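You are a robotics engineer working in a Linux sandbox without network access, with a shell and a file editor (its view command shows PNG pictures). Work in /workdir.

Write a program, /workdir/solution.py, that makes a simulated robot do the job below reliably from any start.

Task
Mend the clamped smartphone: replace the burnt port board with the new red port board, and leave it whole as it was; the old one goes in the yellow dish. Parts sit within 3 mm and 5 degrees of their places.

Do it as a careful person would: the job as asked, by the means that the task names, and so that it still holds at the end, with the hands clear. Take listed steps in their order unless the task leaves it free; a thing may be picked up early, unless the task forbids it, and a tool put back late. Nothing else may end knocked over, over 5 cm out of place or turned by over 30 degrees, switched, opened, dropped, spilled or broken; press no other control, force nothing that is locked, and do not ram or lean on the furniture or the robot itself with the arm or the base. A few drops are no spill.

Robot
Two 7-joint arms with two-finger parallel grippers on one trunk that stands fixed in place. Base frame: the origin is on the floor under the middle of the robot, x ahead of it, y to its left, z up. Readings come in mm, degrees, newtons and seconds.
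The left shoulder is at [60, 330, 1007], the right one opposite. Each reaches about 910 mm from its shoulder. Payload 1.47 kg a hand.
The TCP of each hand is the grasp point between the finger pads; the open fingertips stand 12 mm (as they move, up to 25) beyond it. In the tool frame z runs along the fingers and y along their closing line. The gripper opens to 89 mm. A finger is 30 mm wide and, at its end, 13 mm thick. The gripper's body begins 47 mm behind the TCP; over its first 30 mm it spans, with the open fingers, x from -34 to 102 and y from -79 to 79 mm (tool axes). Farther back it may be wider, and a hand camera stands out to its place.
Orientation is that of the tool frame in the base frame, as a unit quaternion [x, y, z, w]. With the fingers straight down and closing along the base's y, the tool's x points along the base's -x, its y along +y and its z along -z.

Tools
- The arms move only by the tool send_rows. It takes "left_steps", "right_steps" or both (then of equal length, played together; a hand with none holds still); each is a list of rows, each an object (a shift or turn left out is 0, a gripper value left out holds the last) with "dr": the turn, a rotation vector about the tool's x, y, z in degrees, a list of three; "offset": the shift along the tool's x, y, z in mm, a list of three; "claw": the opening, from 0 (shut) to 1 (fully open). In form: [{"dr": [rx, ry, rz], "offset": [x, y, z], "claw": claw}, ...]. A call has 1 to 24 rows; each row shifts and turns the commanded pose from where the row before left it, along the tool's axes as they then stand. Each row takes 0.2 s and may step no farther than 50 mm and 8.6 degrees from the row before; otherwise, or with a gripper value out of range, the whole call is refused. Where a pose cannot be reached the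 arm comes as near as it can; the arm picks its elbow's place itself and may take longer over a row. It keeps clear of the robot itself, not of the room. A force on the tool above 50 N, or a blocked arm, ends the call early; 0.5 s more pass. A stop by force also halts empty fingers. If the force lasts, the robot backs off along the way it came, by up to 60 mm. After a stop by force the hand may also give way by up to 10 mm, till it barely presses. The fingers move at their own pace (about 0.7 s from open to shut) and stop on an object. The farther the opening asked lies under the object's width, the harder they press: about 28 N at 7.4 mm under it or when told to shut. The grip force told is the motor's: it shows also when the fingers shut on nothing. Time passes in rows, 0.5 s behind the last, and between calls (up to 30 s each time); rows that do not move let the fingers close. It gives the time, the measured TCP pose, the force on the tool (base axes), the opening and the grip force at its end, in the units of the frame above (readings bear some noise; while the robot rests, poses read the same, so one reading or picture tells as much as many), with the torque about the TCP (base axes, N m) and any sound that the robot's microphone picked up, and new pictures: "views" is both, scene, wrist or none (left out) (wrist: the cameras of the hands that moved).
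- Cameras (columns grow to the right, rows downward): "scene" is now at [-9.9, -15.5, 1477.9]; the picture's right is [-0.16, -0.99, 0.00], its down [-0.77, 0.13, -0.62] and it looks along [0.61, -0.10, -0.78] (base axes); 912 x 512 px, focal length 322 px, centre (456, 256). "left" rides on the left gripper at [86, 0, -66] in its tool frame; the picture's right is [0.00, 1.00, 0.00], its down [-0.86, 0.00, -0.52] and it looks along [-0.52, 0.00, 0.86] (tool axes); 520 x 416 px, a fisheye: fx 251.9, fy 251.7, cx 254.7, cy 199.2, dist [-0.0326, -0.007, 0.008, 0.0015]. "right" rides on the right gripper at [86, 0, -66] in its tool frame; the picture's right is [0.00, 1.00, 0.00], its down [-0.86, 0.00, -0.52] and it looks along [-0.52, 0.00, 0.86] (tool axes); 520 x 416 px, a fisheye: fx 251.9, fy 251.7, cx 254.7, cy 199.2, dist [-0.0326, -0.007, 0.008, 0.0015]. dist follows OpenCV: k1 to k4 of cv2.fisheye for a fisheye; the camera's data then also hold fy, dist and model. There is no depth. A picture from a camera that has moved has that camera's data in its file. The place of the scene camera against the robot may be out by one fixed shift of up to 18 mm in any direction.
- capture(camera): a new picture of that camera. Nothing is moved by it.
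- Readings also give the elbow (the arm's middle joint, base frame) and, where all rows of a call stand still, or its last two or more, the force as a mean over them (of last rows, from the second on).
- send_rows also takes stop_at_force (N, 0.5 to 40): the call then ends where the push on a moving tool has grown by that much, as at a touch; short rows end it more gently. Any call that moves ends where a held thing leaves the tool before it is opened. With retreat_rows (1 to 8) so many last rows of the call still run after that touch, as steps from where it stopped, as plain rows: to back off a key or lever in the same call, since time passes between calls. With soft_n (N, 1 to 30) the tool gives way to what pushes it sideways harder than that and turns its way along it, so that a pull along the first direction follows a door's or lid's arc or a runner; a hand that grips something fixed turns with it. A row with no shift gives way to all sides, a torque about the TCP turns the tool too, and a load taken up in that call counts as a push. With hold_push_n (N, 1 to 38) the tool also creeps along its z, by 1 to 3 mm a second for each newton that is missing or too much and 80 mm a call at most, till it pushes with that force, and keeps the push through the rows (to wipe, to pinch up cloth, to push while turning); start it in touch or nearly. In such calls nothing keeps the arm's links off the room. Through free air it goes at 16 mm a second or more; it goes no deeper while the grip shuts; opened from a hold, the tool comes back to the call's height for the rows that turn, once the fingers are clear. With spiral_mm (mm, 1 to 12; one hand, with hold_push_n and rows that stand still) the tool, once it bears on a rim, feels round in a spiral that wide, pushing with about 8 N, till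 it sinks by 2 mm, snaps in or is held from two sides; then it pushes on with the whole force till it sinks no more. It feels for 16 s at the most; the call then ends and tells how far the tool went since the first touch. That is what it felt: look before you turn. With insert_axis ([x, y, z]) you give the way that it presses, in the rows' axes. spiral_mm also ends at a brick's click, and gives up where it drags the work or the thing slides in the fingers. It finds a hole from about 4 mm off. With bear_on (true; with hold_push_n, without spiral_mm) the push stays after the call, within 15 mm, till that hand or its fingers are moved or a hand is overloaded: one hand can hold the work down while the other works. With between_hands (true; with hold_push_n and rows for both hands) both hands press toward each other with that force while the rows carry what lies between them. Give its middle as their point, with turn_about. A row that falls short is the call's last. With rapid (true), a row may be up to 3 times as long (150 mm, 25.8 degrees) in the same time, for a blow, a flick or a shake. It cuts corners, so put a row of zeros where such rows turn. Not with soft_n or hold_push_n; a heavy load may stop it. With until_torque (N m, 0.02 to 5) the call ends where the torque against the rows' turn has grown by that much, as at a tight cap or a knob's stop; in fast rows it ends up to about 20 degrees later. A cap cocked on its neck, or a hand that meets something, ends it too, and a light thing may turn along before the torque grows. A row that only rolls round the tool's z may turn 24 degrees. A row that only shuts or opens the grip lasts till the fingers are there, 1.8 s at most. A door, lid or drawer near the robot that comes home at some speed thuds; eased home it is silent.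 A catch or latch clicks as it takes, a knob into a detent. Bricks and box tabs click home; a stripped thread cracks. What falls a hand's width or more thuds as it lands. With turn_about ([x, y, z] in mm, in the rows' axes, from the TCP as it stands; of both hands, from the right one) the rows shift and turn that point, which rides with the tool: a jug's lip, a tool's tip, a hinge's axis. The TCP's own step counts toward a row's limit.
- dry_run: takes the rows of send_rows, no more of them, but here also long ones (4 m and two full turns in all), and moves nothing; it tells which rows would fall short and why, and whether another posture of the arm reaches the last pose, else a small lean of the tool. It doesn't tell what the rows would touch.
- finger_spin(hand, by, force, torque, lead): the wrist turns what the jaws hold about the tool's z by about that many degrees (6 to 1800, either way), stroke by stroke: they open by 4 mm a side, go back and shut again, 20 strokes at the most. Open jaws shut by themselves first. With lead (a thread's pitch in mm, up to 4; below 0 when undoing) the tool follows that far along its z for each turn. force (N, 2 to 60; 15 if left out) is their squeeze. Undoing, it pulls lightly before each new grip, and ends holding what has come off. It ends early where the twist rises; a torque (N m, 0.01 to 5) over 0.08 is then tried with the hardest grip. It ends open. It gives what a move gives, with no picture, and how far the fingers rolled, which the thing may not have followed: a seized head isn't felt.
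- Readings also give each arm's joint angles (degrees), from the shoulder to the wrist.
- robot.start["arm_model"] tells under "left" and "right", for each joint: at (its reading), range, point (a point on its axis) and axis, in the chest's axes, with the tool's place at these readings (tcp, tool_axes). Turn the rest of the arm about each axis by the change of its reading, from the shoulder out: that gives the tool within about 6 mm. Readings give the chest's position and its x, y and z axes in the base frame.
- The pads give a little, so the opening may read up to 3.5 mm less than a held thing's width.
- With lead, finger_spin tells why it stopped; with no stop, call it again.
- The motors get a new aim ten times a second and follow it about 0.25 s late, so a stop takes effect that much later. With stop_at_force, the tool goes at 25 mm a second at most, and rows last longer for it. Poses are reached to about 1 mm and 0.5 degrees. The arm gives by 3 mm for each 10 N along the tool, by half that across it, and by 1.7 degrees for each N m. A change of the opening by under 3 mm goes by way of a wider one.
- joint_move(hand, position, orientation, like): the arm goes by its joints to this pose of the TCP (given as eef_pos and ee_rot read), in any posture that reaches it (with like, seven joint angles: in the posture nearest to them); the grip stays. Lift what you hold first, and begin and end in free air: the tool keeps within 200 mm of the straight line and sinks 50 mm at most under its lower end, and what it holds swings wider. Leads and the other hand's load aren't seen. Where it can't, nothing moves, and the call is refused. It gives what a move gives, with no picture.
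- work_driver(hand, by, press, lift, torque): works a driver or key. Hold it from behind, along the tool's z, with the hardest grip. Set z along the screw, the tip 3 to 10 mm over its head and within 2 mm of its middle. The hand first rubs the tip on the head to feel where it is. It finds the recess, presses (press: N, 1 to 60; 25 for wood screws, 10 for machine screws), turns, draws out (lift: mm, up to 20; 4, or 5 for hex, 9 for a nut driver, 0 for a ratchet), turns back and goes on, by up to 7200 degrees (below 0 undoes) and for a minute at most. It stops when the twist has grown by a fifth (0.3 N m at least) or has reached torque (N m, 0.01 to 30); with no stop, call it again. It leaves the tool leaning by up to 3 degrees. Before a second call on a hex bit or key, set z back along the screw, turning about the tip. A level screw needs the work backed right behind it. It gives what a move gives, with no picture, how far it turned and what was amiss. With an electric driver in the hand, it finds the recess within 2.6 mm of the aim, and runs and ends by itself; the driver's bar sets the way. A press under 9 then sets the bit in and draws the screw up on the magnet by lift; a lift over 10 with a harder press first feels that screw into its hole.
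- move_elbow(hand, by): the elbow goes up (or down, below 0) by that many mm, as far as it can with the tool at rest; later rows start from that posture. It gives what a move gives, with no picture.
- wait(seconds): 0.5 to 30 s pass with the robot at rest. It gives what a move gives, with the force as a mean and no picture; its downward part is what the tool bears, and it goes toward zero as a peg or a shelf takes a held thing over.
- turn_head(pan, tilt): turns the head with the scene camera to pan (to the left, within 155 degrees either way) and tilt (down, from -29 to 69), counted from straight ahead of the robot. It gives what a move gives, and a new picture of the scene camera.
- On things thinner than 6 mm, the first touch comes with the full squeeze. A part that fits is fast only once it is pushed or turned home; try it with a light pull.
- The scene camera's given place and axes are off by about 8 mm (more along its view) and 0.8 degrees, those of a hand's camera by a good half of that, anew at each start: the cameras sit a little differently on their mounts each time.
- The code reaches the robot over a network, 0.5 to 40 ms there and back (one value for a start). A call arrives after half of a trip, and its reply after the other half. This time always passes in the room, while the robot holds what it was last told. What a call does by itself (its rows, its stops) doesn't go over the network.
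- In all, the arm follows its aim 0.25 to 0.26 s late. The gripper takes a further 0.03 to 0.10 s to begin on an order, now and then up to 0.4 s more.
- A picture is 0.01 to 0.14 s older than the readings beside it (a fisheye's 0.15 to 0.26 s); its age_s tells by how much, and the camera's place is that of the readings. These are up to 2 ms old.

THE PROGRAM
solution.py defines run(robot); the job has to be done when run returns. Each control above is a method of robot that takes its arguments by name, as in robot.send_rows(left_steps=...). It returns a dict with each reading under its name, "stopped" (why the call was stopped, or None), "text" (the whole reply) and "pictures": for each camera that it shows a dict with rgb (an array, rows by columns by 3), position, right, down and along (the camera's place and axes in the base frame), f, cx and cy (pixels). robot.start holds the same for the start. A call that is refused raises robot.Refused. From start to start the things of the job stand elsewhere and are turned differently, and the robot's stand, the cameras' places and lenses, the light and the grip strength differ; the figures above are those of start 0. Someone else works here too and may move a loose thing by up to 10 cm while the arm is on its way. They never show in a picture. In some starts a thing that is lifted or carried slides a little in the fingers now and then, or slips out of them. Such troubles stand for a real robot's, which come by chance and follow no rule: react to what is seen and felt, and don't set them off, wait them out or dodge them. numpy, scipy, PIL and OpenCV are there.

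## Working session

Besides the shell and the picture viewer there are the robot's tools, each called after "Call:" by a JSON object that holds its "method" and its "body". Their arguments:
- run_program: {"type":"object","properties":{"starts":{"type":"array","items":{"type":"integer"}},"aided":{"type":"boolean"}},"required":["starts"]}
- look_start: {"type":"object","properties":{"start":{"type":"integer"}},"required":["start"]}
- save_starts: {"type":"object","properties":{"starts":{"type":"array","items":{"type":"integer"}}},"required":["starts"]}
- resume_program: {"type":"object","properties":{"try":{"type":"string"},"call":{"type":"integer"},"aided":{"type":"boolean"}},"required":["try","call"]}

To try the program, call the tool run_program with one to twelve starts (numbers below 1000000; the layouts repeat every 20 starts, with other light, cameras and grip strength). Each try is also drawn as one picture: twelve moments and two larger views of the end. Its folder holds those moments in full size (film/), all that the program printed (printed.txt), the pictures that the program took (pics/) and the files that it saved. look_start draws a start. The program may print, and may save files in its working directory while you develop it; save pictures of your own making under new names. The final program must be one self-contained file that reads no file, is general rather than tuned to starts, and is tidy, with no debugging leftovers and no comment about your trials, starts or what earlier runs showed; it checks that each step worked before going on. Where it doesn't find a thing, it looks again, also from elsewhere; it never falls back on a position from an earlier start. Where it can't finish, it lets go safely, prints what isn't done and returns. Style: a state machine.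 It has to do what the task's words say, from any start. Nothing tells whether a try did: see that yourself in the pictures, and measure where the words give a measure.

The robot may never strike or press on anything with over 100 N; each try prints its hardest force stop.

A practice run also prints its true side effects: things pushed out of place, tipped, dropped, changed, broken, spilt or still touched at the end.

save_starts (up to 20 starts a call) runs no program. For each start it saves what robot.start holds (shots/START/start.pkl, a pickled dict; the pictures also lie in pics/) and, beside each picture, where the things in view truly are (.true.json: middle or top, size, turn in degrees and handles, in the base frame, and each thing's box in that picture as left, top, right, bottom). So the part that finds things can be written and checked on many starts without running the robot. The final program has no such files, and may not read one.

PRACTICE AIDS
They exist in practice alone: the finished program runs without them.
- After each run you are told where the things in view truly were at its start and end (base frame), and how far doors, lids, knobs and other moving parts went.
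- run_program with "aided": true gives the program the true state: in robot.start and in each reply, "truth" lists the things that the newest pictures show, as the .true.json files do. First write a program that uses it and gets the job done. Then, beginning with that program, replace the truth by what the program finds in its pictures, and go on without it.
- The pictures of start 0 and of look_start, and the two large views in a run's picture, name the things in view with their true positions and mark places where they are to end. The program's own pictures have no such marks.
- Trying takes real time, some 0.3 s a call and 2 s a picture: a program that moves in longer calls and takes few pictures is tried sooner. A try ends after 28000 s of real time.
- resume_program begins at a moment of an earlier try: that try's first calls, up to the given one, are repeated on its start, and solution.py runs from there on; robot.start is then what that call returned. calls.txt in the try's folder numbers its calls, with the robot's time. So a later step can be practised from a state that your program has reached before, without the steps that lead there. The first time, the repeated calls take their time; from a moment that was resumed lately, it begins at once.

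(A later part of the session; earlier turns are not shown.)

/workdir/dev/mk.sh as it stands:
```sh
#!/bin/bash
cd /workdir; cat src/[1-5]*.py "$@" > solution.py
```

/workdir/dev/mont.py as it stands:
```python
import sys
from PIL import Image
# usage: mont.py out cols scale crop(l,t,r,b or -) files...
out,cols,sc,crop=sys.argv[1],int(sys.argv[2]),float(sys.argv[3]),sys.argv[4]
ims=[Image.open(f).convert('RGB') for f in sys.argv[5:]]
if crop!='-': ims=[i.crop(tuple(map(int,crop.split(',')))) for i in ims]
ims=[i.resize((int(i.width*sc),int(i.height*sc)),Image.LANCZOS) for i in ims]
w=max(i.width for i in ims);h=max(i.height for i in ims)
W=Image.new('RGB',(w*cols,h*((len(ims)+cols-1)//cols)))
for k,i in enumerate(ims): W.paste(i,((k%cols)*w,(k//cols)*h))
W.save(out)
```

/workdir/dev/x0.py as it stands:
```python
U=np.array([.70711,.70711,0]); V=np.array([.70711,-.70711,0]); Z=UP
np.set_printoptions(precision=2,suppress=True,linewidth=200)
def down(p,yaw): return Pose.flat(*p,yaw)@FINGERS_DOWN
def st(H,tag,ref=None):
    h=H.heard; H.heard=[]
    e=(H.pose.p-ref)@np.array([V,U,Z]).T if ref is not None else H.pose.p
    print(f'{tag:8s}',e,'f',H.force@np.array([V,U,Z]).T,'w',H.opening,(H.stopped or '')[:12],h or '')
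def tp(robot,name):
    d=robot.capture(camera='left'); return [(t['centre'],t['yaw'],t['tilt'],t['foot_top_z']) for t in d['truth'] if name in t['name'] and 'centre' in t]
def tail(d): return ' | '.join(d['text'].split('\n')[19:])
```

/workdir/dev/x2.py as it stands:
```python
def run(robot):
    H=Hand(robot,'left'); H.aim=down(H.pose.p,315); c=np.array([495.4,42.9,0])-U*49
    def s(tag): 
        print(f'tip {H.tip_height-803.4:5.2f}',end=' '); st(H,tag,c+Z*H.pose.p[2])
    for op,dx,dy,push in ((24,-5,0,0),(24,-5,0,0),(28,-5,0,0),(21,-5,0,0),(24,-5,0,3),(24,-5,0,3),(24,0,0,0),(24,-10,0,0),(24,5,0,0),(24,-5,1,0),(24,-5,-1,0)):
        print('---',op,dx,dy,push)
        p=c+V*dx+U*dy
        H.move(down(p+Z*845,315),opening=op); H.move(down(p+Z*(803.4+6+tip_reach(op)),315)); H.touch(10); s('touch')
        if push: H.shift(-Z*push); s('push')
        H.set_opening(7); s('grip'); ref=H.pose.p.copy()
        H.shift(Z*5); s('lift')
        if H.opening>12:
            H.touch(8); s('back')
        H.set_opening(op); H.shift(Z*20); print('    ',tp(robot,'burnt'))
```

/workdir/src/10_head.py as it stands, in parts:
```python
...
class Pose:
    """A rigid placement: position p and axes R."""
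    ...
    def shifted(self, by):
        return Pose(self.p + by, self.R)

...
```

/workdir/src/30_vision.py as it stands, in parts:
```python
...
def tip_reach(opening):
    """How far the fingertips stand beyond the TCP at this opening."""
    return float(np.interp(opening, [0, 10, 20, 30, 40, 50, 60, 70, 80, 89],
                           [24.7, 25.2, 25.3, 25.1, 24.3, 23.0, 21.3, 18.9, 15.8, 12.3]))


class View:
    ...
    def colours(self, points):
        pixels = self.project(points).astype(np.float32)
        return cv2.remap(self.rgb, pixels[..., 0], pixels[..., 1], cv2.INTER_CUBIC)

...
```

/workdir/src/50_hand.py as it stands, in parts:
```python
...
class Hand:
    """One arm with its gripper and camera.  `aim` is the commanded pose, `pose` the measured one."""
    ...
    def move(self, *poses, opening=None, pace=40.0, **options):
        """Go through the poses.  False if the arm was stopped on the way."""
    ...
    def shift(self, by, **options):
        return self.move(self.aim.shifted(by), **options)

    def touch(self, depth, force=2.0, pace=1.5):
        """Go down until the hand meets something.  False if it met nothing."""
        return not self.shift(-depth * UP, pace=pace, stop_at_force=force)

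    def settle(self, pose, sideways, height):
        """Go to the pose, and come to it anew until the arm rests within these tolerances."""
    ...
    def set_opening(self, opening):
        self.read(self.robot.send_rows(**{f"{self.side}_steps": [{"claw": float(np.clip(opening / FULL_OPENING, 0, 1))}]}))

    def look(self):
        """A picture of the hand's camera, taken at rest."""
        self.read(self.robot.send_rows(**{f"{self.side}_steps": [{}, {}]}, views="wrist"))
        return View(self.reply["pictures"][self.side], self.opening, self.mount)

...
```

Call:
{"method": "resume_program", "body": {"try": "runs/016_start0", "call": 208, "aided": true}}

```text
start 0: the program ran to its end; ended at 409 s after 90 calls; force stops 0; side effects: none; picture: runs/017_start0/film.png
truly, at the start (base frame, mm): red port board middle [578.0, -41.0, 794.0], turned -26.0 degrees; back shell middle [495.0, 43.0, 807.0], turned -45.0 degrees; yellow dish top [651.0, -134.0, 784.0], turned -45.0 degrees; felt cleaning pad middle [587.0, 220.0, 788.0]; board rest middle [578.0, -41.0, 786.0], turned -26.0 degrees; white parts tray middle [693.0, 128.0, 790.0], turned -45.0 degrees; yellow dish middle [651.0, -134.0, 791.0], turned -45.0 degrees; steel tweezers middle [768.0, 81.0, 784.0], turned 50.0 degrees; tweezer leg middle [756.0, 71.0, 784.0], turned to -0.0 degrees (shut 0.0, open 4.0)
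truly, at the end (base frame, mm): red port board middle [578.0, -41.0, 794.0], turned -26.0 degrees; speaker module middle [461.0, 8.0, 806.0], turned -45.0 degrees; pouch battery middle [485.0, 42.0, 807.0], turned -43.0 degrees; aerial frame middle [477.0, 170.0, 783.0], turned -47.0 degrees; back shell middle [414.0, 230.0, 784.0], turned -46.0 degrees; yellow dish top [651.0, -134.0, 784.0], turned -45.0 degrees; board rest middle [578.0, -41.0, 786.0], turned -26.0 degrees; yellow dish middle [651.0, -134.0, 791.0], turned -45.0 degrees; felt cleaning pad middle [587.0, 220.0, 788.0]; white parts tray middle [693.0, 128.0, 790.0], turned -45.0 degrees; charging board middle [845.0, -59.0, 788.0], turned -37.0 degrees; fitted battery middle [877.0, -16.0, 788.0], turned -37.0 degrees; red scrap tray middle [799.0, 262.0, 800.0], turned -45.0 degrees; open phone middle [884.0, -7.0, 787.0], turned -37.0 degrees
truly, parts that move: tweezer leg turns from 0 (shut) to 4 (open) degrees: -0 at the start, -0 to -0 on the way, -0 at the end
 0.14  0.  ] f [ 0.85 -0.42  1.2 ] w 24.1 stopped in r 
tip  6.80 grip     [-5.66  0.07  0.  ] f [ 0.14 -0.28 -0.6 ] w 6.0  
tip 11.20 lift     [-5.73 -0.    0.  ] f [-0.99  0.85  0.3 ] w 6.0  
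     []
--- 28 -5 0 0
tip  6.56 touch    [-4.6   0.28  0.  ] f [ 0.64 -0.07  0.4 ] w 27.9 stopped in r 
tip  6.99 grip     [-4.03 -0.57  0.  ] f [-0.35  0.21  2.  ] w 6.3  
tip 11.39 lift     [-4.6   0.28  0.  ] f [-0.35  0.92  0.4 ] w 6.3  
     []
--- 21 -5 0 0
tip  7.12 touch    [-4.6  -0.57  0.  ] f [0.07 0.35 0.8 ] w 21.0 stopped in r 
tip  7.26 grip     [-4.67 -0.64  0.  ] f [-1.06  0.07  0.6 ] w 6.8  
tip 12.36 lift     [-4.74 -0.57  0.  ] f [ 0.   -0.14 -0.5 ] w 6.8  
     []
--- 24 -5 0 3
tip  6.77 touch    [-5.3   0.42  0.  ] f [-0.28  0.   -0.1 ] w 23.5 stopped in r 
tip  6.58 push     [-4.95  0.49  0.  ] f [-2.76  0.21  5.3 ] w 24.0  
tip  6.68 grip     [-3.96  3.18  0.  ] f [-0.57  3.11  5.  ] w 8.5  ['pop']
tip  8.72 lift     [-4.67  0.07  0.  ] f [-0.92  0.35 -0.4 ] w 7.6  
     []
--- 24 -5 0 3
tip  7.07 touch    [-4.74 -0.29  0.  ] f [-0.35  0.07  0.9 ] w 23.7 stopped in r 
tip  6.97 push     [-4.6  -0.14  0.  ] f [-2.19  0.35  5.4 ] w 23.7  
tip  6.79 grip     [-3.96  1.77  0.  ] f [-0.99  3.11  6.4 ] w 8.2  
tip  8.63 lift     [-5.23 -1.06  0.  ] f [-0.14  0.85 -0.3 ] w 7.4  
     []
--- 24 0 0 0
tip  6.58 touch    [0.42 0.21 0.  ] f [0.64 1.06 1.4 ] w 23.8 stopped in r 
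tip  6.74 grip     [0.35 0.14 0.  ] f [-1.13  0.28  0.6 ] w 7.3  
tip 12.44 lift     [ 0.21 -0.    0.  ] f [ 0.   -0.28 -0.1 ] w 7.3  
     []
--- 24 -10 0 0
tip  6.98 touch    [-9.62  0.07  0.  ] f [-0.64 -0.07  0.9 ] w 24.2 stopped in r 
tip  7.09 grip     [-9.69 -0.    0.  ] f [-0.21 -0.07 -0.4 ] w 6.3  
tip 12.39 lift     [-8.98 -0.29  0.  ] f [ 0.21 -0.21 -0.6 ] w 6.3  
     []
--- 24 5 0 0
tip  6.69 touch    [5.09 0.21 0.  ] f [-0.71 -0.42  1.3 ] w 24.4 stopped in r 
tip  6.85 grip     [5.09 0.07 0.  ] f [ 0.07 -0.64  0.7 ] w 7.0  
tip 11.45 lift     [4.74 0.28 0.  ] f [ 0.42 -0.28  0.4 ] w 7.0  
     []
--- 24 -5 1 0
tip  6.98 touch    [-3.82  0.63  0.  ] f [-1.34 -0.35  0.6 ] w 23.9 stopped in r 
tip  7.02 grip     [-4.67  0.07  0.  ] f [-0.57 -0.14  0.5 ] w 7.7  
tip 12.12 lift     [-4.95  0.07  0.  ] f [0.49 0.07 0.4 ] w 7.7  
     []
--- 24 -5 -1 0
tip  6.78 touch    [-5.3  -0.43  0.  ] f [-0.57  0.85 -0.3 ] w 24.1 stopped in r 
tip  7.29 grip     [-4.81 -1.2   0.  ] f [0.07 0.21 0.4 ] w 8.2  
tip 11.12 lift     [-6.15 -1.28  0.  ] f [-0.99 -0.28 -0.1 ] w 7.6  
     []
```

View /workdir/runs/016_start0/film.png

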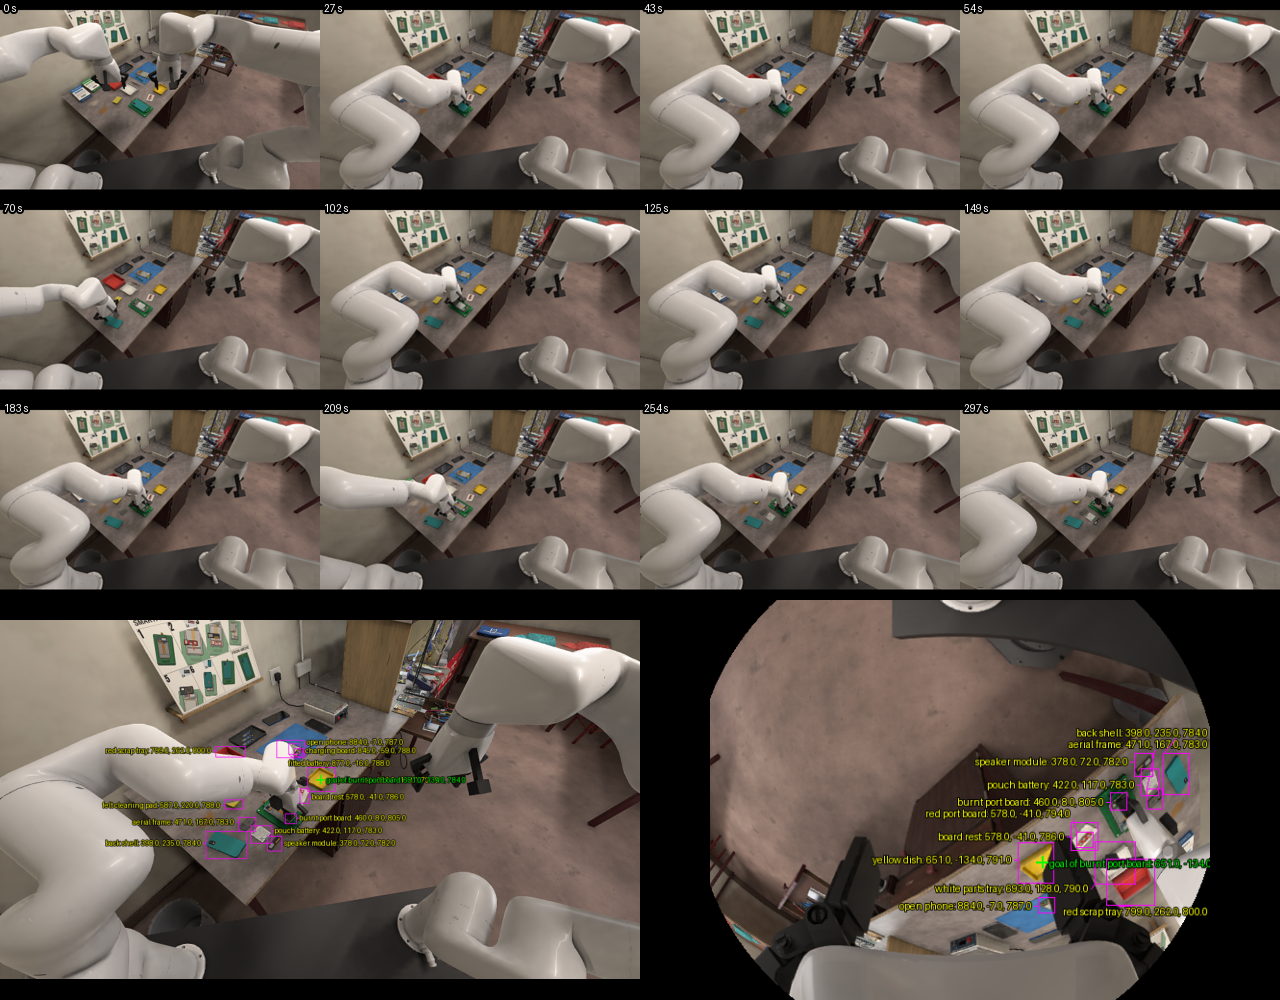

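```bash
cd /workdir; cat >> dev/x0.py <<'EOF'
def out(H,c,w,h,spot,name):
    H.move(down(c+Z*850,225),opening=w+7); H.settle(down(c+Z*(803.4+h+tip_reach(w)),225),.8,.3); H.set_opening(w-10); H.shift(Z*25,pace=8); st(H,name)
    H.move(down(spot+Z*855,225),down(spot+Z*812,225)); H.touch(20); st(H,'put',spot); H.set_opening(w+8); H.shift(Z*50); print(tp(H.robot,name))
def strip(robot):
    H=Hand(robot,'left'); R=Hand(robot,'right'); R.move(Pose([300,-350,1100],R.aim.R))
    c=np.array([495.4,42.9,0]); H.move(down(c+Z*900,225))
    out(H,c,60,1,c-V*190+U*70,'shell'); out(H,c+U*41.1,53,1,c-V*105+U*70,'aerial'); out(H,c-U*7,46,2,c-V*105,'pouch'); out(H,c-U*48.3,53,1,c-V*105-U*62,'speaker')
    return H
EOF
sed -i "s/H=Hand(robot,'left'); H.aim=down(H.pose.p,315); /H=strip(robot); /" dev/x2.py; dev/mk.sh dev/x0.py dev/x2.py
```

```text
(no output)
```

Call:
{"method": "run_program", "body": {"starts": [0], "aided": true}}

```text
start 0: the program ran to its end; ended at 143 s after 155 calls; force stops 0; side effects: none; picture: runs/018_start0/film.png
truly, at the start (base frame, mm): red port board middle [578.0, -41.0, 794.0], turned -26.0 degrees; back shell middle [495.0, 43.0, 807.0], turned -45.0 degrees; yellow dish top [651.0, -134.0, 784.0], turned -45.0 degrees; felt cleaning pad middle [587.0, 220.0, 788.0]; board rest middle [578.0, -41.0, 786.0], turned -26.0 degrees; white parts tray middle [693.0, 128.0, 790.0], turned -45.0 degrees; yellow dish middle [651.0, -134.0, 791.0], turned -45.0 degrees; steel tweezers middle [768.0, 81.0, 784.0], turned 50.0 degrees; tweezer leg middle [756.0, 71.0, 784.0], turned to -0.0 degrees (shut 0.0, open 4.0)
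truly, at the end (base frame, mm): red port board middle [578.0, -41.0, 794.0], turned -26.0 degrees; speaker module middle [377.0, 72.0, 782.0], turned -45.0 degrees; pouch battery middle [420.0, 118.0, 783.0], turned -45.0 degrees; aerial frame middle [470.0, 167.0, 783.0], turned -45.0 degrees; back shell middle [410.0, 226.0, 784.0], turned -45.0 degrees; burnt port board middle [461.0, 8.0, 804.0], turned -44.0 degrees; yellow dish top [651.0, -134.0, 784.0], turned -45.0 degrees; board rest middle [578.0, -41.0, 786.0], turned -26.0 degrees; yellow dish middle [651.0, -134.0, 791.0], turned -45.0 degrees; felt cleaning pad middle [587.0, 220.0, 788.0]; white parts tray middle [693.0, 128.0, 790.0], turned -45.0 degrees; charging board middle [845.0, -59.0, 788.0], turned -37.0 degrees; fitted battery middle [877.0, -16.0, 788.0], turned -37.0 degrees; red scrap tray middle [799.0, 262.0, 800.0], turned -45.0 degrees; open phone middle [884.0, -7.0, 787.0], turned -37.0 degrees
truly, parts that move: tweezer leg turns from 0 (shut) to 4 (open) degrees: -0 at the start, -0 to -0 on the way, -0 at the end
, -44.0, 0, [802.0, 806.0])]
--- 21 -5 0 0
tip  0.41 touch    [-5.02  0.7   0.  ] f [-1.13 -0.85  1.2 ] w 20.6 stopped in r 
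tip  2.01 grip     [-4.24 -0.21  0.  ] f [-0.35 -1.2   2.8 ] w 5.8  
tip  6.31 lift     [-5.59  0.56  0.  ] f [0.28 0.42 0.3 ] w 5.8  
     [([461.0, 8.0, 804.0], -44.0, 0, [802.0, 806.0])]
--- 24 -5 0 3
tip  0.08 touch    [-4.17 -0.29  0.  ] f [-0.35 -0.21  0.3 ] w 23.9 stopped in r 
tip -0.02 push     [-4.03 -0.43  0.  ] f [-0.78 -0.07  3.6 ] w 23.9  
tip  2.10 grip     [-3.11 -1.35  0.  ] f [-0.92  0.49  1.2 ] w 6.1 stopped in r 
tip  7.00 lift     [-3.32 -1.28  0.  ] f [ 0.28 -0.42 -0.1 ] w 6.1  
     [([461.0, 8.0, 804.0], -44.0, 0, [802.0, 806.0])]
--- 24 -5 0 3
tip -0.02 touch    [-4.67 -0.07  0.  ] f [-0.85  0.14  0.8 ] w 23.9 stopped in r 
tip -0.12 push     [-4.31 -0.14  0.  ] f [-2.69  0.57  6.2 ] w 24.1  
tip  0.13 grip     [-4.38  0.63  0.  ] f [-4.24  1.13  6.8 ] w 21.3  
tip  2.29 lift     [-5.02 -0.57  0.  ] f [-0.35 -0.92  0.9 ] w 6.2 stopped in r 
     [([461.0, 8.0, 804.0], -44.0, 0, [802.0, 806.0])]
--- 24 0 0 0
tip  0.17 touch    [ 1.98 -0.36  0.  ] f [0.21 0.07 0.1 ] w 23.6 stopped in r 
tip  2.34 grip     [ 2.47 -1.28  0.  ] f [-0.21 -2.62  2.7 ] w 7.3  
tip  5.04 lift     [ 1.63 -0.29  0.  ] f [-0.92 -0.49  0.1 ] w 7.3  
     [([461.0, 8.0, 804.0], -44.0, 0, [802.0, 806.0])]
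--- 24 -10 0 0
tip  1.18 touch    [-10.68  -0.85   0.  ] f [-0.57  0.42  0.5 ] w 24.2 stopped in r 
tip  1.96 grip     [-10.32  -1.2    0.  ] f [-0.42 -0.71  1.9 ] w 6.8  
tip  6.56 lift     [-11.1   -0.43   0.  ] f [-0.21  0.49  0.  ] w 6.8  
     [([461.0, 8.0, 804.0], -44.0, 0, [802.0, 806.0])]
--- 24 5 0 0
tip  0.27 touch    [5.23 0.78 0.  ] f [-0.28  0.    0.2 ] w 23.4 stopped in r 
tip  2.22 grip     [ 5.59 -0.14  0.  ] f [-0.07 -0.92  3.5 ] w 7.7  
tip  5.12 lift     [ 4.95 -0.07  0.  ] f [0.28 0.28 0.4 ] w 7.7  
     [([461.0, 8.0, 804.0], -44.0, 0, [802.0, 806.0])]
--- 24 -5 1 0
tip -0.03 touch    [-4.24  0.78  0.  ] f [ 0.   0.  -0.1] w 23.6 stopped in r 
tip  2.14 grip     [-3.89  0.7   0.  ] f [-1.48  0.78  4.5 ] w 7.2  
tip  4.94 lift     [-4.1   0.49  0.  ] f [-0.14 -0.14  0.2 ] w 7.2  
     [([461.0, 8.0, 804.0], -44.0, 0, [802.0, 806.0])]
--- 24 -5 -1 0
tip  0.79 touch    [-5.52 -1.06  0.  ] f [ 0.64 -0.07 -0.2 ] w 24.5 stopped in r 
tip  2.37 grip     [-4.81 -2.19  0.  ] f [ 0.92 -1.63  2.8 ] w 6.7  
tip  5.07 lift     [-5.52 -2.05  0.  ] f [-0.07  0.78 -0.8 ] w 6.7  
     [([461.0, 8.0, 804.0], -44.0, 0, [802.0, 806.0])]
```

```bash
cd /workdir; head -45 runs/018_start0/printed.txt | cut -c1-150
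```

```text
shell    [495.5  43.  851.1] f [-0.21 -0.64  0.1 ] w 60.4  ['pop']
put      [  0.43   0.36 803.9 ] f [-0.14  0.99  0.1 ] w 60.4 stopped in r 
[([410.0, 226.0, 784.0], -45.0, 0, [780.0, 789.0])]
aerial   [525.2  71.6 851.6] f [ 1.06 -0.07  0.4 ] w 52.9  ['pop']
put      [ -0.5    0.43 802.7 ] f [0.78 0.92 0.5 ] w 52.9 stopped in r 
[([470.0, 167.0, 783.0], -45.0, 0, [780.0, 786.0])]
pouch    [492.2  39.  854.4] f [ 0.    0.71 -0.8 ] w 46.0  ['pop']
put      [ -1.21  -0.28 806.  ] f [-0.14  0.14  1.1 ] w 46.0 stopped in r 
[([420.0, 118.0, 783.0], -45.0, 0, [780.0, 786.0])]
speaker  [462.3   8.2 852. ] f [ 0.49 -0.35  0.2 ] w 53.1  ['pop']
put      [  0.56   0.13 803.1 ] f [-0.42 -0.    0.9 ] w 53.0 stopped in r 
[([377.0, 72.0, 782.0], -45.0, 0, [780.0, 785.0])]
--- 24 -5 0 0
tip  0.09 touch    [-4.6  -0.71  0.  ] f [ 0.85 -0.57  0.  ] w 24.5 stopped in r 
tip  2.16 grip     [-3.75 -1.28  0.  ] f [-0.92 -0.78  4.6 ] w 6.8  ['pop']
tip  4.76 lift     [-4.74 -0.43  0.  ] f [-0.42 -0.28  0.4 ] w 6.8  
     [([461.0, 8.0, 804.0], -44.0, 0, [802.0, 806.0])]
--- 24 -5 0 0
tip  0.08 touch    [-5.23  0.35  0.  ] f [0.71 0.14 0.  ] w 23.8 stopped in r 
tip  2.03 grip     [-4.81 -0.36  0.  ] f [ 0.07 -0.35  3.1 ] w 7.5  
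tip  5.13 lift     [-5.09 -0.5   0.  ] f [ 0.   0.  -0.3] w 7.5  
     [([461.0, 8.0, 804.0], -44.0, 0, [802.0, 806.0])]
--- 28 -5 0 0
tip -0.03 touch    [-4.67 -0.07  0.  ] f [-0.21  0.35  0.8 ] w 28.3 stopped in r 
tip  2.05 grip     [-3.89 -0.99  0.  ] f [ 0.57 -0.85  4.7 ] w 7.1  
tip  4.95 lift     [-4.6  -0.29  0.  ] f [-0.78 -0.35  0.2 ] w 7.1  
     [([461.0, 8.0, 804.0], -44.0, 0, [802.0, 806.0])]
--- 21 -5 0 0
tip  0.41 touch    [-5.02  0.7   0.  ] f [-1.13 -0.85  1.2 ] w 20.6 stopped in r 
tip  2.01 grip     [-4.24 -0.21  0.  ] f [-0.35 -1.2   2.8 ] w 5.8  
tip  6.31 lift     [-5.59  0.56  0.  ] f [0.28 0.42 0.3 ] w 5.8  
     [([461.0, 8.0, 804.0], -44.0, 0, [802.0, 806.0])]
--- 24 -5 0 3
tip  0.08 touch    [-4.17 -0.29  0.  ] f [-0.35 -0.21  0.3 ] w 23.9 stopped in r 
tip -0.02 push     [-4.03 -0.43  0.  ] f [-0.78 -0.07  3.6 ] w 23.9  
tip  2.10 grip     [-3.11 -1.35  0.  ] f [-0.92  0.49  1.2 ] w 6.1 stopped in r 
tip  7.00 lift     [-3.32 -1.28  0.  ] f [ 0.28 -0.42 -0.1 ] w 6.1  
     [([461.0, 8.0, 804.0], -44.0, 0, [802.0, 806.0])]
--- 24 -5 0 3
tip -0.02 touch    [-4.67 -0.07  0.  ] f [-0.85  0.14  0.8 ] w 23.9 stopped in r 
tip -0.12 push     [-4.31 -0.14  0.  ] f [-2.69  0.57  6.2 ] w 24.1  
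tip  0.13 grip     [-4.38  0.63  0.  ] f [-4.24  1.13  6.8 ] w 21.3  
tip  2.29 lift     [-5.02 -0.57  0.  ] f [-0.35 -0.92  0.9 ] w 6.2 stopped in r 
     [([461.0, 8.0, 804.0], -44.0, 0, [802.0, 806.0])]
--- 24 0 0 0
```

```bash
cd /workdir; python3 -c "
import pickle,cv2,numpy as np
ims=[]
for f in ('low0','low1'):
    d=pickle.load(open(f'runs/011_start0/{f}.pkl','rb')); p=d['pictures']['left']; print(p['position'],p['along'])
    ims.append(cv2.resize(p['rgb'][80:300,130:390],None,fx=3,fy=3,interpolation=cv2.INTER_CUBIC))
cv2.imwrite('pics/a.png',np.hstack(ims)[...,::-1])
"; ls runs/018_start0/pics | tail -5; grep -n -i "burnt\|board" runs/01[0-3]_start0/printed.txt | head -5; sed -n 1,60p runs/013_start0/printed.txt | cut -c1-170
```

```text
[357.5 -95.3 895.8] [ 0.3671  0.3649 -0.8557]
[380.2 -74.8 887.1] [ 0.3672  0.3645 -0.8558]
161_left.png
170_left.json
170_left.png
179_left.json
179_left.png
runs/010_start0/printed.txt:2:burnt      p [461.6   7.5 833.1] e [ 1.5 -0.6  0.8] f [-0.1 -0.3 -0.3] t [0.   0.03] w 51.8 gf 0.1  
runs/010_start0/printed.txt:9:    red port board [578.0, -41.0, 794.0] [46.0, 17.0, 4.0] -26.0 0 [792.0, 796.0]
runs/010_start0/printed.txt:14:    burnt port board [460.0, 8.0, 805.0] [46.0, 17.0, 4.0] -45.0 0 [804.0, 807.0]
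runs/011_start0/printed.txt:26:    red port board [578.0, -41.0, 794.0] [46.0, 17.0, 4.0] -26.0 0 [792.0, 796.0]
runs/011_start0/printed.txt:31:    burnt port board [460.0, 8.0, 805.0] [46.0, 17.0, 4.0] -45.0 0 [804.0, 807.0]
  touch    p [461.2   9.1 832.9] e [0. 0. 0.] f [ 0.1  0.5 -0.2] t [-0.03  0.  ] w 0.4 gf 0.5 stopped in row 8  
      tip 808.0
  push     p [461.3   8.9 832.5] e [ 0.1 -0.2  0.6] f [-0.5 -0.4  1.9] t [ 0.01 -0.01] w 0.0 gf 0.2  
  push     p [461.    8.1 832.3] e [-0.2 -1.   1.4] f [-1.4 -0.5  3.7] t [0.02 0.05] w 3.4 gf 0.1  
  push     p [461.3   8.3 832.1] e [ 0.1 -0.8  2.2] f [-1.6  0.3  5.9] t [0.06 0.  ] w 3.4 gf 0.1  
  push     p [461.3   8.3 832.1] e [ 0.1 -0.8  3.2] f [-1.3  0.1  6.4] t [0.06 0.03] w 3.4 gf 0.1  
  push     p [461.7   8.4 832.2] e [ 0.5 -0.7  4.3] f [-1.2  0.6  7.9] t [0.08 0.09] w 2.1 gf 0.7  
  push     p [462.1   8.4 832.1] e [ 0.9 -0.7  5.2] f [-3.2  2.7 11.5] t [0.06 0.11] w 0.0 gf 0.4  
[([462.0, 10.0, 807.0], -45.0, 0, [805.0, 808.0])]
```

View /workdir/pics/a.png

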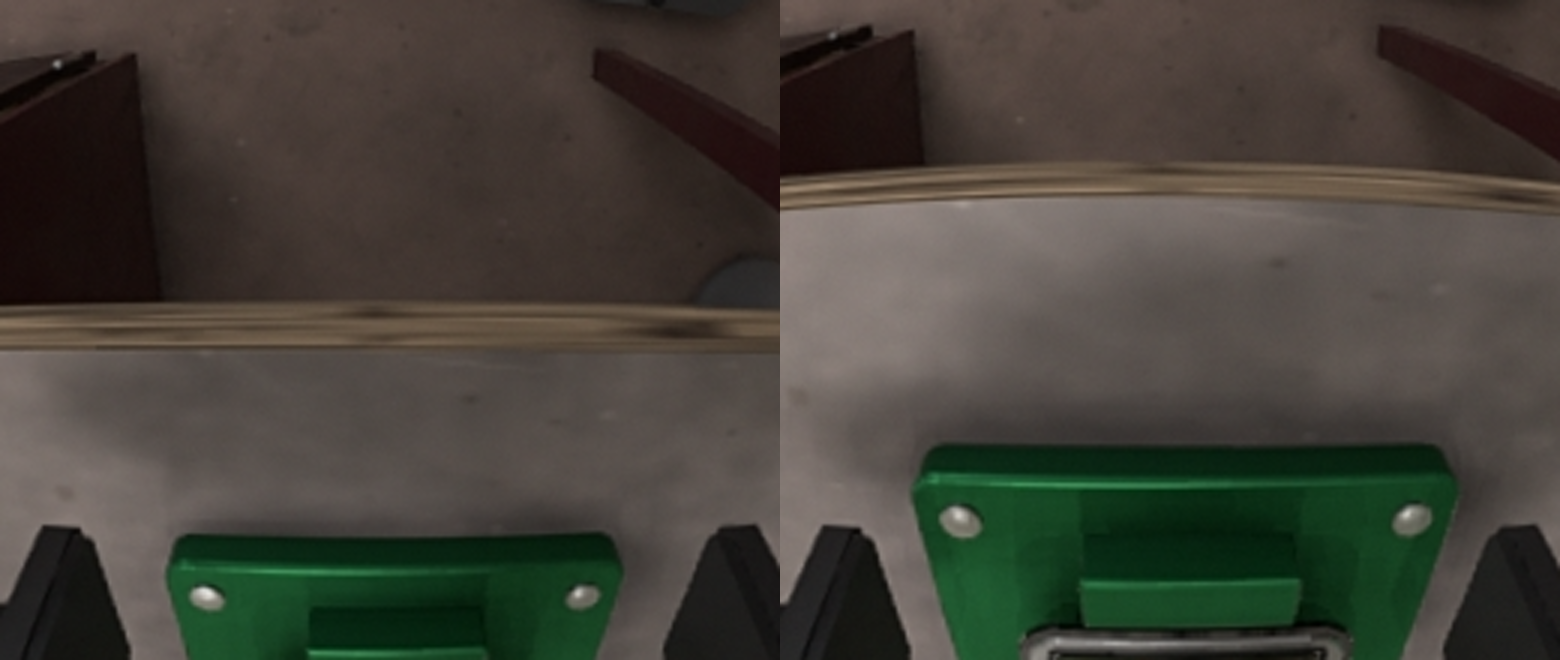

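```bash
cd /workdir; cat > dev/x3.py <<'EOF'
import pickle,time
def closeup(H,c,name):
    ims=[]
    for yaw in (225,315):
        T=down(c,yaw); T=T.shifted(-T.R[:,0]*70+Z*(814+12))
        H.move(T.shifted(Z*20),opening=89); H.move(T); v=H.look()
        ticks=np.arange(-35,35,0.1); P=c+Z*804+ticks[None,:,None]*V-ticks[150:-150,None,None]*U
        ims.append(v.colours(P)); H.shift(Z*20)
    cv2.imwrite(name+'.png',np.clip(np.hstack(ims)*1.5,0,255)[...,::-1])
def run(robot):
    H=strip(robot); c=np.array([495.4,42.9,0])-U*49
    rng=np.random.default_rng(int(time.time()*1000))
    def s(tag): 
        print(f'tip {H.tip_height-803.4:5.2f} gf {H.reply["left_grasp_force"]:4.1f}',end=' '); st(H,tag,c+Z*H.pose.p[2])
    closeup(H,c,'with')
    done=False
    for k in range(8):
        op,dx,ask=20,rng.choice([-5,0]),rng.choice([14.5,13,10])
        print('---',op,dx,ask)
        p=c+V*dx
        H.move(down(p+Z*845,315),opening=op)
        for i in range(6):
            H.move(down(p+Z*(803.4+5.5+tip_reach(op)),315)); H.touch(8,1.5,1.0); s('touch')
            if 1.0<H.tip_height-803.4<1.7: break
        else: continue
        H.set_opening(ask); s('grip'); ref=H.pose.p.copy()
        H.shift(Z*6,pace=2); s('lift')
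        if H.opening>15.3:
            if not done:
                done=True; H.shift(Z*20); H.shift(-V*90+U*0); H.move(down(c-V*100-U*45+Z*815,315)); H.touch(20); s('bench'); q=H.pose; H.set_opening(24); H.shift(Z*50)
                closeup(H,c,'without'); H.move(q.shifted(Z*50),opening=24); H.move(q); H.set_opening(ask); s('regrip'); H.shift(Z*45); H.move(down(ref+Z*20,315)); H.move(down(ref+Z*5,315))
            for i in range(6):
                H.touch(8); s('back')
                if H.pose.p[2]<ref[2]+.7: break
                H.move(down(ref+Z*5,315))
        H.set_opening(op+2); H.shift(Z*20); t=tp(robot,'burnt'); print('    ',t)
        if t and t[0][3][0]!=803 and t[0][3][0]!=804: break
EOF
dev/mk.sh dev/x0.py dev/x3.py
```

```text
(no output)
```

Call:
{"method": "run_program", "body": {"starts": [0,20], "aided": true}}

```text
start 0: the program ran to its end; ended at 157 s after 144 calls; force stops 0; side effects: none; picture: runs/019_start0/film.png
truly, at the start (base frame, mm): red port board middle [578.0, -41.0, 794.0], turned -26.0 degrees; back shell middle [495.0, 43.0, 807.0], turned -45.0 degrees; yellow dish top [651.0, -134.0, 784.0], turned -45.0 degrees; felt cleaning pad middle [587.0, 220.0, 788.0]; board rest middle [578.0, -41.0, 786.0], turned -26.0 degrees; white parts tray middle [693.0, 128.0, 790.0], turned -45.0 degrees; yellow dish middle [651.0, -134.0, 791.0], turned -45.0 degrees; steel tweezers middle [768.0, 81.0, 784.0], turned 50.0 degrees; tweezer leg middle [756.0, 71.0, 784.0], turned to -0.0 degrees (shut 0.0, open 4.0)
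truly, at the end (base frame, mm): red port board middle [578.0, -41.0, 794.0], turned -26.0 degrees; speaker module middle [379.0, 77.0, 782.0], turned -46.0 degrees; pouch battery middle [421.0, 116.0, 783.0], turned -45.0 degrees; aerial frame middle [470.0, 165.0, 783.0], turned -45.0 degrees; back shell middle [409.0, 226.0, 784.0], turned -45.0 degrees; burnt port board middle [363.0, 42.0, 782.0], turned -44.0 degrees; yellow dish top [651.0, -134.0, 784.0], turned -45.0 degrees; board rest middle [578.0, -41.0, 786.0], turned -26.0 degrees; yellow dish middle [651.0, -134.0, 791.0], turned -45.0 degrees; felt cleaning pad middle [587.0, 220.0, 788.0]; white parts tray middle [693.0, 128.0, 790.0], turned -45.0 degrees; charging board middle [845.0, -59.0, 788.0], turned -37.0 degrees; fitted battery middle [877.0, -16.0, 788.0], turned -37.0 degrees; red scrap tray middle [799.0, 262.0, 800.0], turned -45.0 degrees; open phone middle [884.0, -7.0, 787.0], turned -37.0 degrees
truly, parts that move: tweezer leg turns from 0 (shut) to 4 (open) degrees: -0 at the start, -0 to -0 on the way, -0 at the end
.42  0.57 -0.6 ] w 19.5 stopped in r 
tip  1.54 gf  4.1 grip     [-6.43 -0.43  0.  ] f [ 0.07 -0.78 -0.1 ] w 16.5  ['pop']
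tip  7.14 gf  3.7 lift     [-5.52 -0.36  0.  ] f [ 0.14 -0.28 -0.2 ] w 16.5  
tip -22.16 gf  4.2 bench    [-98.78 -45.68   0.  ] f [ 0.07 -0.92  0.7 ] w 16.5 stopped in r 
tip -20.55 gf  0.0 regrip   [-97.86 -45.89   0.  ] f [ 0.85 -1.27  2.2 ] w 14.8  
tip  1.05 gf  0.0 back     [-5.3 -0.   0. ] f [0.07 0.21 0.8 ] w 14.8 stopped in r 
     []
--- 20 -5 10.0
tip  1.40 gf  0.0 touch    [-5.44 -0.14  0.  ] f [-0.71  0.28  0.6 ] w 19.6 stopped in r 
tip  1.54 gf  0.1 grip     [-5.37 -0.21  0.  ] f [-0.35  0.07  0.  ] w 9.3  
tip  7.64 gf  0.0 lift     [-5.23  0.21  0.  ] f [-0.49 -0.92 -1.  ] w 9.3  
     []
--- 20 -5 14.5
tip  1.11 gf  0.1 touch    [-5.09  0.35  0.  ] f [-1.13 -0.14 -0.1 ] w 20.3 stopped in r 
tip  1.26 gf  0.1 grip     [-4.95  0.21  0.  ] f [0.07 0.07 0.  ] w 14.5  
tip  7.26 gf  0.2 lift     [-4.81 -0.21  0.  ] f [ 0.21  0.49 -0.1 ] w 14.5  
     []
--- 20 0 14.5
tip  0.90 gf  0.0 touch    [0.14 0.49 0.  ] f [-0.57  0.57 -0.1 ] w 20.0 stopped in r 
tip  1.40 gf  0.1 touch    [-0.28 -0.64  0.  ] f [ 0.28 -0.85  0.3 ] w 20.0 stopped in r 
tip  1.46 gf  0.1 grip     [-0.28 -0.64  0.  ] f [0.35 0.35 0.1 ] w 14.0  
tip  7.16 gf  0.1 lift     [-0.07 -0.71  0.  ] f [0.57 0.42 0.  ] w 14.0  
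     []
--- 20 -5 13.0
tip  0.90 gf  0.1 touch    [-5.16  1.27  0.  ] f [0.21 0.21 0.4 ] w 19.7 stopped in r 
tip  1.50 gf  0.0 touch    [-4.38 -0.36  0.  ] f [ 0.14 -1.56  0.4 ] w 19.7 stopped in r 
tip  1.58 gf  0.0 grip     [-4.38 -0.36  0.  ] f [-0.85  0.57  0.8 ] w 12.5  
tip  7.68 gf  0.0 lift     [-4.38 -0.92  0.  ] f [ 0.07 -0.64 -0.7 ] w 12.5  
     []
--- 20 0 14.5
tip  1.10 gf  0.2 touch    [-0.64  0.28  0.  ] f [-0.28 -0.42  0.1 ] w 19.7 stopped in r 
tip  1.05 gf  0.1 grip     [-0.64  0.14  0.  ] f [0.49 0.07 0.  ] w 14.7  
tip  7.45 gf  0.0 lift     [0.28 0.35 0.  ] f [-0.35  0.07  0.2 ] w 14.7  
     []
--- 20 -5 13.0
tip  1.30 gf  0.1 touch    [-4.74 -0.14  0.  ] f [-0.21  0.21  0.3 ] w 20.1 stopped in r 
tip  1.37 gf  0.0 grip     [-4.74 -0.29  0.  ] f [-0.42  0.14  0.3 ] w 13.4  
tip  7.27 gf  0.0 lift     [-5.09 -1.06  0.  ] f [ 0.57 -0.57 -0.7 ] w 13.4  
     []
--- 20 0 14.5
tip  1.00 gf  0.1 touch    [0.57 1.48 0.  ] f [-0.   -0.42 -0.3 ] w 19.8 stopped in r 
tip  1.46 gf  0.2 grip     [-0.07  0.7   0.  ] f [ 0.42  0.   -0.5 ] w 14.3  
tip  7.46 gf  0.0 lift     [0.49 0.56 0.  ] f [-0.14 -0.99 -0.1 ] w 14.3  
     []

start 20: the program ran to its end; ended at 123 s after 115 calls; force stops 0; side effects: none; picture: runs/019_start20/film.png
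truly, at the start (base frame, mm): red port board middle [578.0, -41.0, 794.0], turned -26.0 degrees; back shell middle [495.0, 43.0, 807.0], turned -45.0 degrees; yellow dish top [651.0, -134.0, 784.0], turned -45.0 degrees; felt cleaning pad middle [587.0, 220.0, 788.0]; yellow dish middle [651.0, -134.0, 791.0], turned -45.0 degrees; board rest middle [578.0, -41.0, 786.0], turned -26.0 degrees
truly, at the end (base frame, mm): red port board middle [578.0, -41.0, 794.0], turned -26.0 degrees; speaker module middle [381.0, 75.0, 782.0], turned -49.0 degrees; pouch battery middle [420.0, 117.0, 783.0], turned -45.0 degrees; aerial frame middle [470.0, 166.0, 783.0], turned -44.0 degrees; back shell middle [410.0, 226.0, 784.0], turned -45.0 degrees; burnt port board middle [460.0, 8.0, 807.0], turned -44.0 degrees; yellow dish top [651.0, -134.0, 784.0], turned -45.0 degrees; board rest middle [578.0, -41.0, 786.0], turned -26.0 degrees; yellow dish middle [651.0, -134.0, 791.0], turned -45.0 degrees; felt cleaning pad middle [587.0, 220.0, 788.0]; white parts tray middle [693.0, 128.0, 790.0], turned -45.0 degrees; charging board middle [845.0, -59.0, 788.0], turned -37.0 degrees; fitted battery middle [877.0, -16.0, 788.0], turned -37.0 degrees; red scrap tray middle [799.0, 262.0, 800.0], turned -45.0 degrees; open phone middle [884.0, -7.0, 787.0], turned -37.0 degrees
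truly, parts that move: tweezer leg turns from 0 (shut) to 4 (open) degrees: -0 at the start, -0 to -0 on the way, -0 at the end
shell    [496.1  43.2 850.7] f [ 0.42 -0.14 -0.1 ] w 60.0  ['pop']
put      [  0.71  -0.07 803.8 ] f [ 0.57 -1.41  0.8 ] w 60.0 stopped in r 
[([410.0, 226.0, 784.0], -45.0, 0, [780.0, 789.0])]
aerial   [524.5  73.  852.4] f [ 0.07 -0.49 -1.  ] w 53.1  ['pop']
put      [ -0.    -0.35 803.8 ] f [0.49 0.21 1.7 ] w 53.1 stopped in r 
[([470.0, 166.0, 783.0], -44.0, 0, [780.0, 786.0])]
pouch    [490.8  37.8 854.7] f [-0.35  0.35 -0.3 ] w 46.1  ['pop']
put      [ -0.5   -0.28 805.5 ] f [-0.57 -0.57  0.5 ] w 46.1 stopped in r 
[([420.0, 117.0, 783.0], -45.0, 0, [780.0, 786.0])]
speaker  [460.7   6.3 851. ] f [0.42 0.42 0.8 ] w 52.8  ['pop']
put      [  0.84  -1.43 803.1 ] f [0.07 0.64 1.1 ] w 52.8 stopped in r 
[([377.0, 72.0, 782.0], -45.0, 0, [780.0, 785.0])]
[ WARN:0@93.942] global loadsave.cpp:1063 imwrite_ Unsupported depth image for selected encoder is fallbacked to CV_8U.
--- 20 -5 14.5
tip  1.30 gf  0.0 touch    [-3.68 -0.78  0.  ] f [-1.13 -0.28  0.3 ] w 19.6 stopped in r 
tip  1.34 gf  8.3 grip     [-3.82 -0.78  0.  ] f [ 0.57 -0.    0.  ] w 16.3  
tip  7.13 gf  0.1 lift     [-4.53 -0.21  0.  ] f [ 0.   -0.99 -0.7 ] w 16.9 stopped in r ['pop']
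tip -23.34 gf  0.0 bench    [-99.91 -45.54   0.  ] f [ 0.42 -0.28 -0.1 ] w 14.5 stopped in r 
tip -23.45 gf  0.8 regrip   [-98.57 -44.34   0.  ] f [-0.92  1.34  3.1 ] w 14.8  
tip  3.56 gf  0.4 back     [-4.1 -0.5  0. ] f [ 0.49  0.07 -0.5 ] w 14.4 stopped in r ['snap']
tip  3.66 gf  0.2 back     [-2.9  -1.28  0.  ] f [0.85 0.71 0.4 ] w 14.4 stopped in r 
tip  3.46 gf  0.2 back     [-4.53 -0.64  0.  ] f [ 0.   -0.28  0.6 ] w 14.4 stopped in r 
tip  3.46 gf  0.1 back     [-4.67 -0.64  0.  ] f [-0.57 -0.28  0.3 ] w 14.4 stopped in r 
tip  3.56 gf  0.1 back     [-2.76 -0.85  0.  ] f [ 0.35 -0.35  0.6 ] w 14.4 stopped in r 
tip  3.56 gf  0.1 back     [-4.45 -0.43  0.  ] f [ 0.21  0.49 -0.5 ] w 14.4 stopped in r 
     [([460.0, 8.0, 805.0], -46.0, 0, [804.0, 807.0])]
--- 20 -5 10.0
tip  1.01 gf  0.3 touch    [-4.88  0.14  0.  ] f [ 0.85  1.7  -0.1 ] w 20.7 stopped in r 
tip  1.74 gf 27.4 grip     [-4.1  -0.07  0.  ] f [-0.64 -1.2   2.6 ] w 16.5  ['pop']
tip  7.04 gf 27.4 lift     [-3.75  0.56  0.  ] f [-0.99  0.71 -0.7 ] w 16.5  
tip  1.94 gf 28.0 back     [-4.81 -0.21  0.  ] f [-0.85 -0.71  0.1 ] w 16.5 stopped in r 
     [([460.0, 8.0, 807.0], -44.0, 0, [805.0, 808.0])]
```

```bash
cd /workdir; for r in runs/019* runs/020*; do tail -n +13 $r/printed.txt | sed 's/stopped in r//' | cut -c1-110 | head -42; done; python3 dev/mont.py pics/a.png 1 1 - runs/019*/with*.png
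```

```text
[ WARN:0@85.422] global loadsave.cpp:1063 imwrite_ Unsupported depth image for selected encoder is fallbacked 
--- 20 -5 14.5
tip  0.91 gf  0.0 touch    [-4.17  0.56  0.  ] f [ 0.85 -0.42  0.  ] w 19.5  
tip  1.41 gf  0.1 touch    [-5.8 -1.2  0. ] f [-0.42  0.57 -0.6 ] w 19.5  
tip  1.54 gf  4.1 grip     [-6.43 -0.43  0.  ] f [ 0.07 -0.78 -0.1 ] w 16.5  ['pop']
tip  7.14 gf  3.7 lift     [-5.52 -0.36  0.  ] f [ 0.14 -0.28 -0.2 ] w 16.5  
tip -22.16 gf  4.2 bench    [-98.78 -45.68   0.  ] f [ 0.07 -0.92  0.7 ] w 16.5  
tip -20.55 gf  0.0 regrip   [-97.86 -45.89   0.  ] f [ 0.85 -1.27  2.2 ] w 14.8  
tip  1.05 gf  0.0 back     [-5.3 -0.   0. ] f [0.07 0.21 0.8 ] w 14.8  
     []
--- 20 -5 10.0
tip  1.40 gf  0.0 touch    [-5.44 -0.14  0.  ] f [-0.71  0.28  0.6 ] w 19.6  
tip  1.54 gf  0.1 grip     [-5.37 -0.21  0.  ] f [-0.35  0.07  0.  ] w 9.3  
tip  7.64 gf  0.0 lift     [-5.23  0.21  0.  ] f [-0.49 -0.92 -1.  ] w 9.3  
     []
--- 20 -5 14.5
tip  1.11 gf  0.1 touch    [-5.09  0.35  0.  ] f [-1.13 -0.14 -0.1 ] w 20.3  
tip  1.26 gf  0.1 grip     [-4.95  0.21  0.  ] f [0.07 0.07 0.  ] w 14.5  
tip  7.26 gf  0.2 lift     [-4.81 -0.21  0.  ] f [ 0.21  0.49 -0.1 ] w 14.5  
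     []
--- 20 0 14.5
tip  0.90 gf  0.0 touch    [0.14 0.49 0.  ] f [-0.57  0.57 -0.1 ] w 20.0  
tip  1.40 gf  0.1 touch    [-0.28 -0.64  0.  ] f [ 0.28 -0.85  0.3 ] w 20.0  
tip  1.46 gf  0.1 grip     [-0.28 -0.64  0.  ] f [0.35 0.35 0.1 ] w 14.0  
tip  7.16 gf  0.1 lift     [-0.07 -0.71  0.  ] f [0.57 0.42 0.  ] w 14.0  
     []
--- 20 -5 13.0
tip  0.90 gf  0.1 touch    [-5.16  1.27  0.  ] f [0.21 0.21 0.4 ] w 19.7  
tip  1.50 gf  0.0 touch    [-4.38 -0.36  0.  ] f [ 0.14 -1.56  0.4 ] w 19.7  
tip  1.58 gf  0.0 grip     [-4.38 -0.36  0.  ] f [-0.85  0.57  0.8 ] w 12.5  
tip  7.68 gf  0.0 lift     [-4.38 -0.92  0.  ] f [ 0.07 -0.64 -0.7 ] w 12.5  
     []
--- 20 0 14.5
tip  1.10 gf  0.2 touch    [-0.64  0.28  0.  ] f [-0.28 -0.42  0.1 ] w 19.7  
tip  1.05 gf  0.1 grip     [-0.64  0.14  0.  ] f [0.49 0.07 0.  ] w 14.7  
tip  7.45 gf  0.0 lift     [0.28 0.35 0.  ] f [-0.35  0.07  0.2 ] w 14.7  
     []
--- 20 -5 13.0
tip  1.30 gf  0.1 touch    [-4.74 -0.14  0.  ] f [-0.21  0.21  0.3 ] w 20.1  
tip  1.37 gf  0.0 grip     [-4.74 -0.29  0.  ] f [-0.42  0.14  0.3 ] w 13.4  
tip  7.27 gf  0.0 lift     [-5.09 -1.06  0.  ] f [ 0.57 -0.57 -0.7 ] w 13.4  
     []
[ WARN:0@93.942] global loadsave.cpp:1063 imwrite_ Unsupported depth image for selected encoder is fallbacked 
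--- 20 -5 14.5
tip  1.30 gf  0.0 touch    [-3.68 -0.78  0.  ] f [-1.13 -0.28  0.3 ] w 19.6  
tip  1.34 gf  8.3 grip     [-3.82 -0.78  0.  ] f [ 0.57 -0.    0.  ] w 16.3  
tip  7.13 gf  0.1 lift     [-4.53 -0.21  0.  ] f [ 0.   -0.99 -0.7 ] w 16.9  ['pop']
tip -23.34 gf  0.0 bench    [-99.91 -45.54   0.  ] f [ 0.42 -0.28 -0.1 ] w 14.5  
tip -23.45 gf  0.8 regrip   [-98.57 -44.34   0.  ] f [-0.92  1.34  3.1 ] w 14.8  
tip  3.56 gf  0.4 back     [-4.1 -0.5  0. ] f [ 0.49  0.07 -0.5 ] w 14.4  ['snap']
tip  3.66 gf  0.2 back     [-2.9  -1.28  0.  ] f [0.85 0.71 0.4 ] w 14.4  
tip  3.46 gf  0.2 back     [-4.53 -0.64  0.  ] f [ 0.   -0.28  0.6 ] w 14.4  
tip  3.46 gf  0.1 back     [-4.67 -0.64  0.  ] f [-0.57 -0.28  0.3 ] w 14.4  
tip  3.56 gf  0.1 back     [-2.76 -0.85  0.  ] f [ 0.35 -0.35  0.6 ] w 14.4  
tip  3.56 gf  0.1 back     [-4.45 -0.43  0.  ] f [ 0.21  0.49 -0.5 ] w 14.4  
     [([460.0, 8.0, 805.0], -46.0, 0, [804.0, 807.0])]
--- 20 -5 10.0
tip  1.01 gf  0.3 touch    [-4.88  0.14  0.  ] f [ 0.85  1.7  -0.1 ] w 20.7  
tip  1.74 gf 27.4 grip     [-4.1  -0.07  0.  ] f [-0.64 -1.2   2.6 ] w 16.5  ['pop']
tip  7.04 gf 27.4 lift     [-3.75  0.56  0.  ] f [-0.99  0.71 -0.7 ] w 16.5  
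tip  1.94 gf 28.0 back     [-4.81 -0.21  0.  ] f [-0.85 -0.71  0.1 ] w 16.5  
     [([460.0, 8.0, 807.0], -44.0, 0, [805.0, 808.0])]tail: cannot open 'runs/020*/printed.txt' for reading: No such file or directory
```

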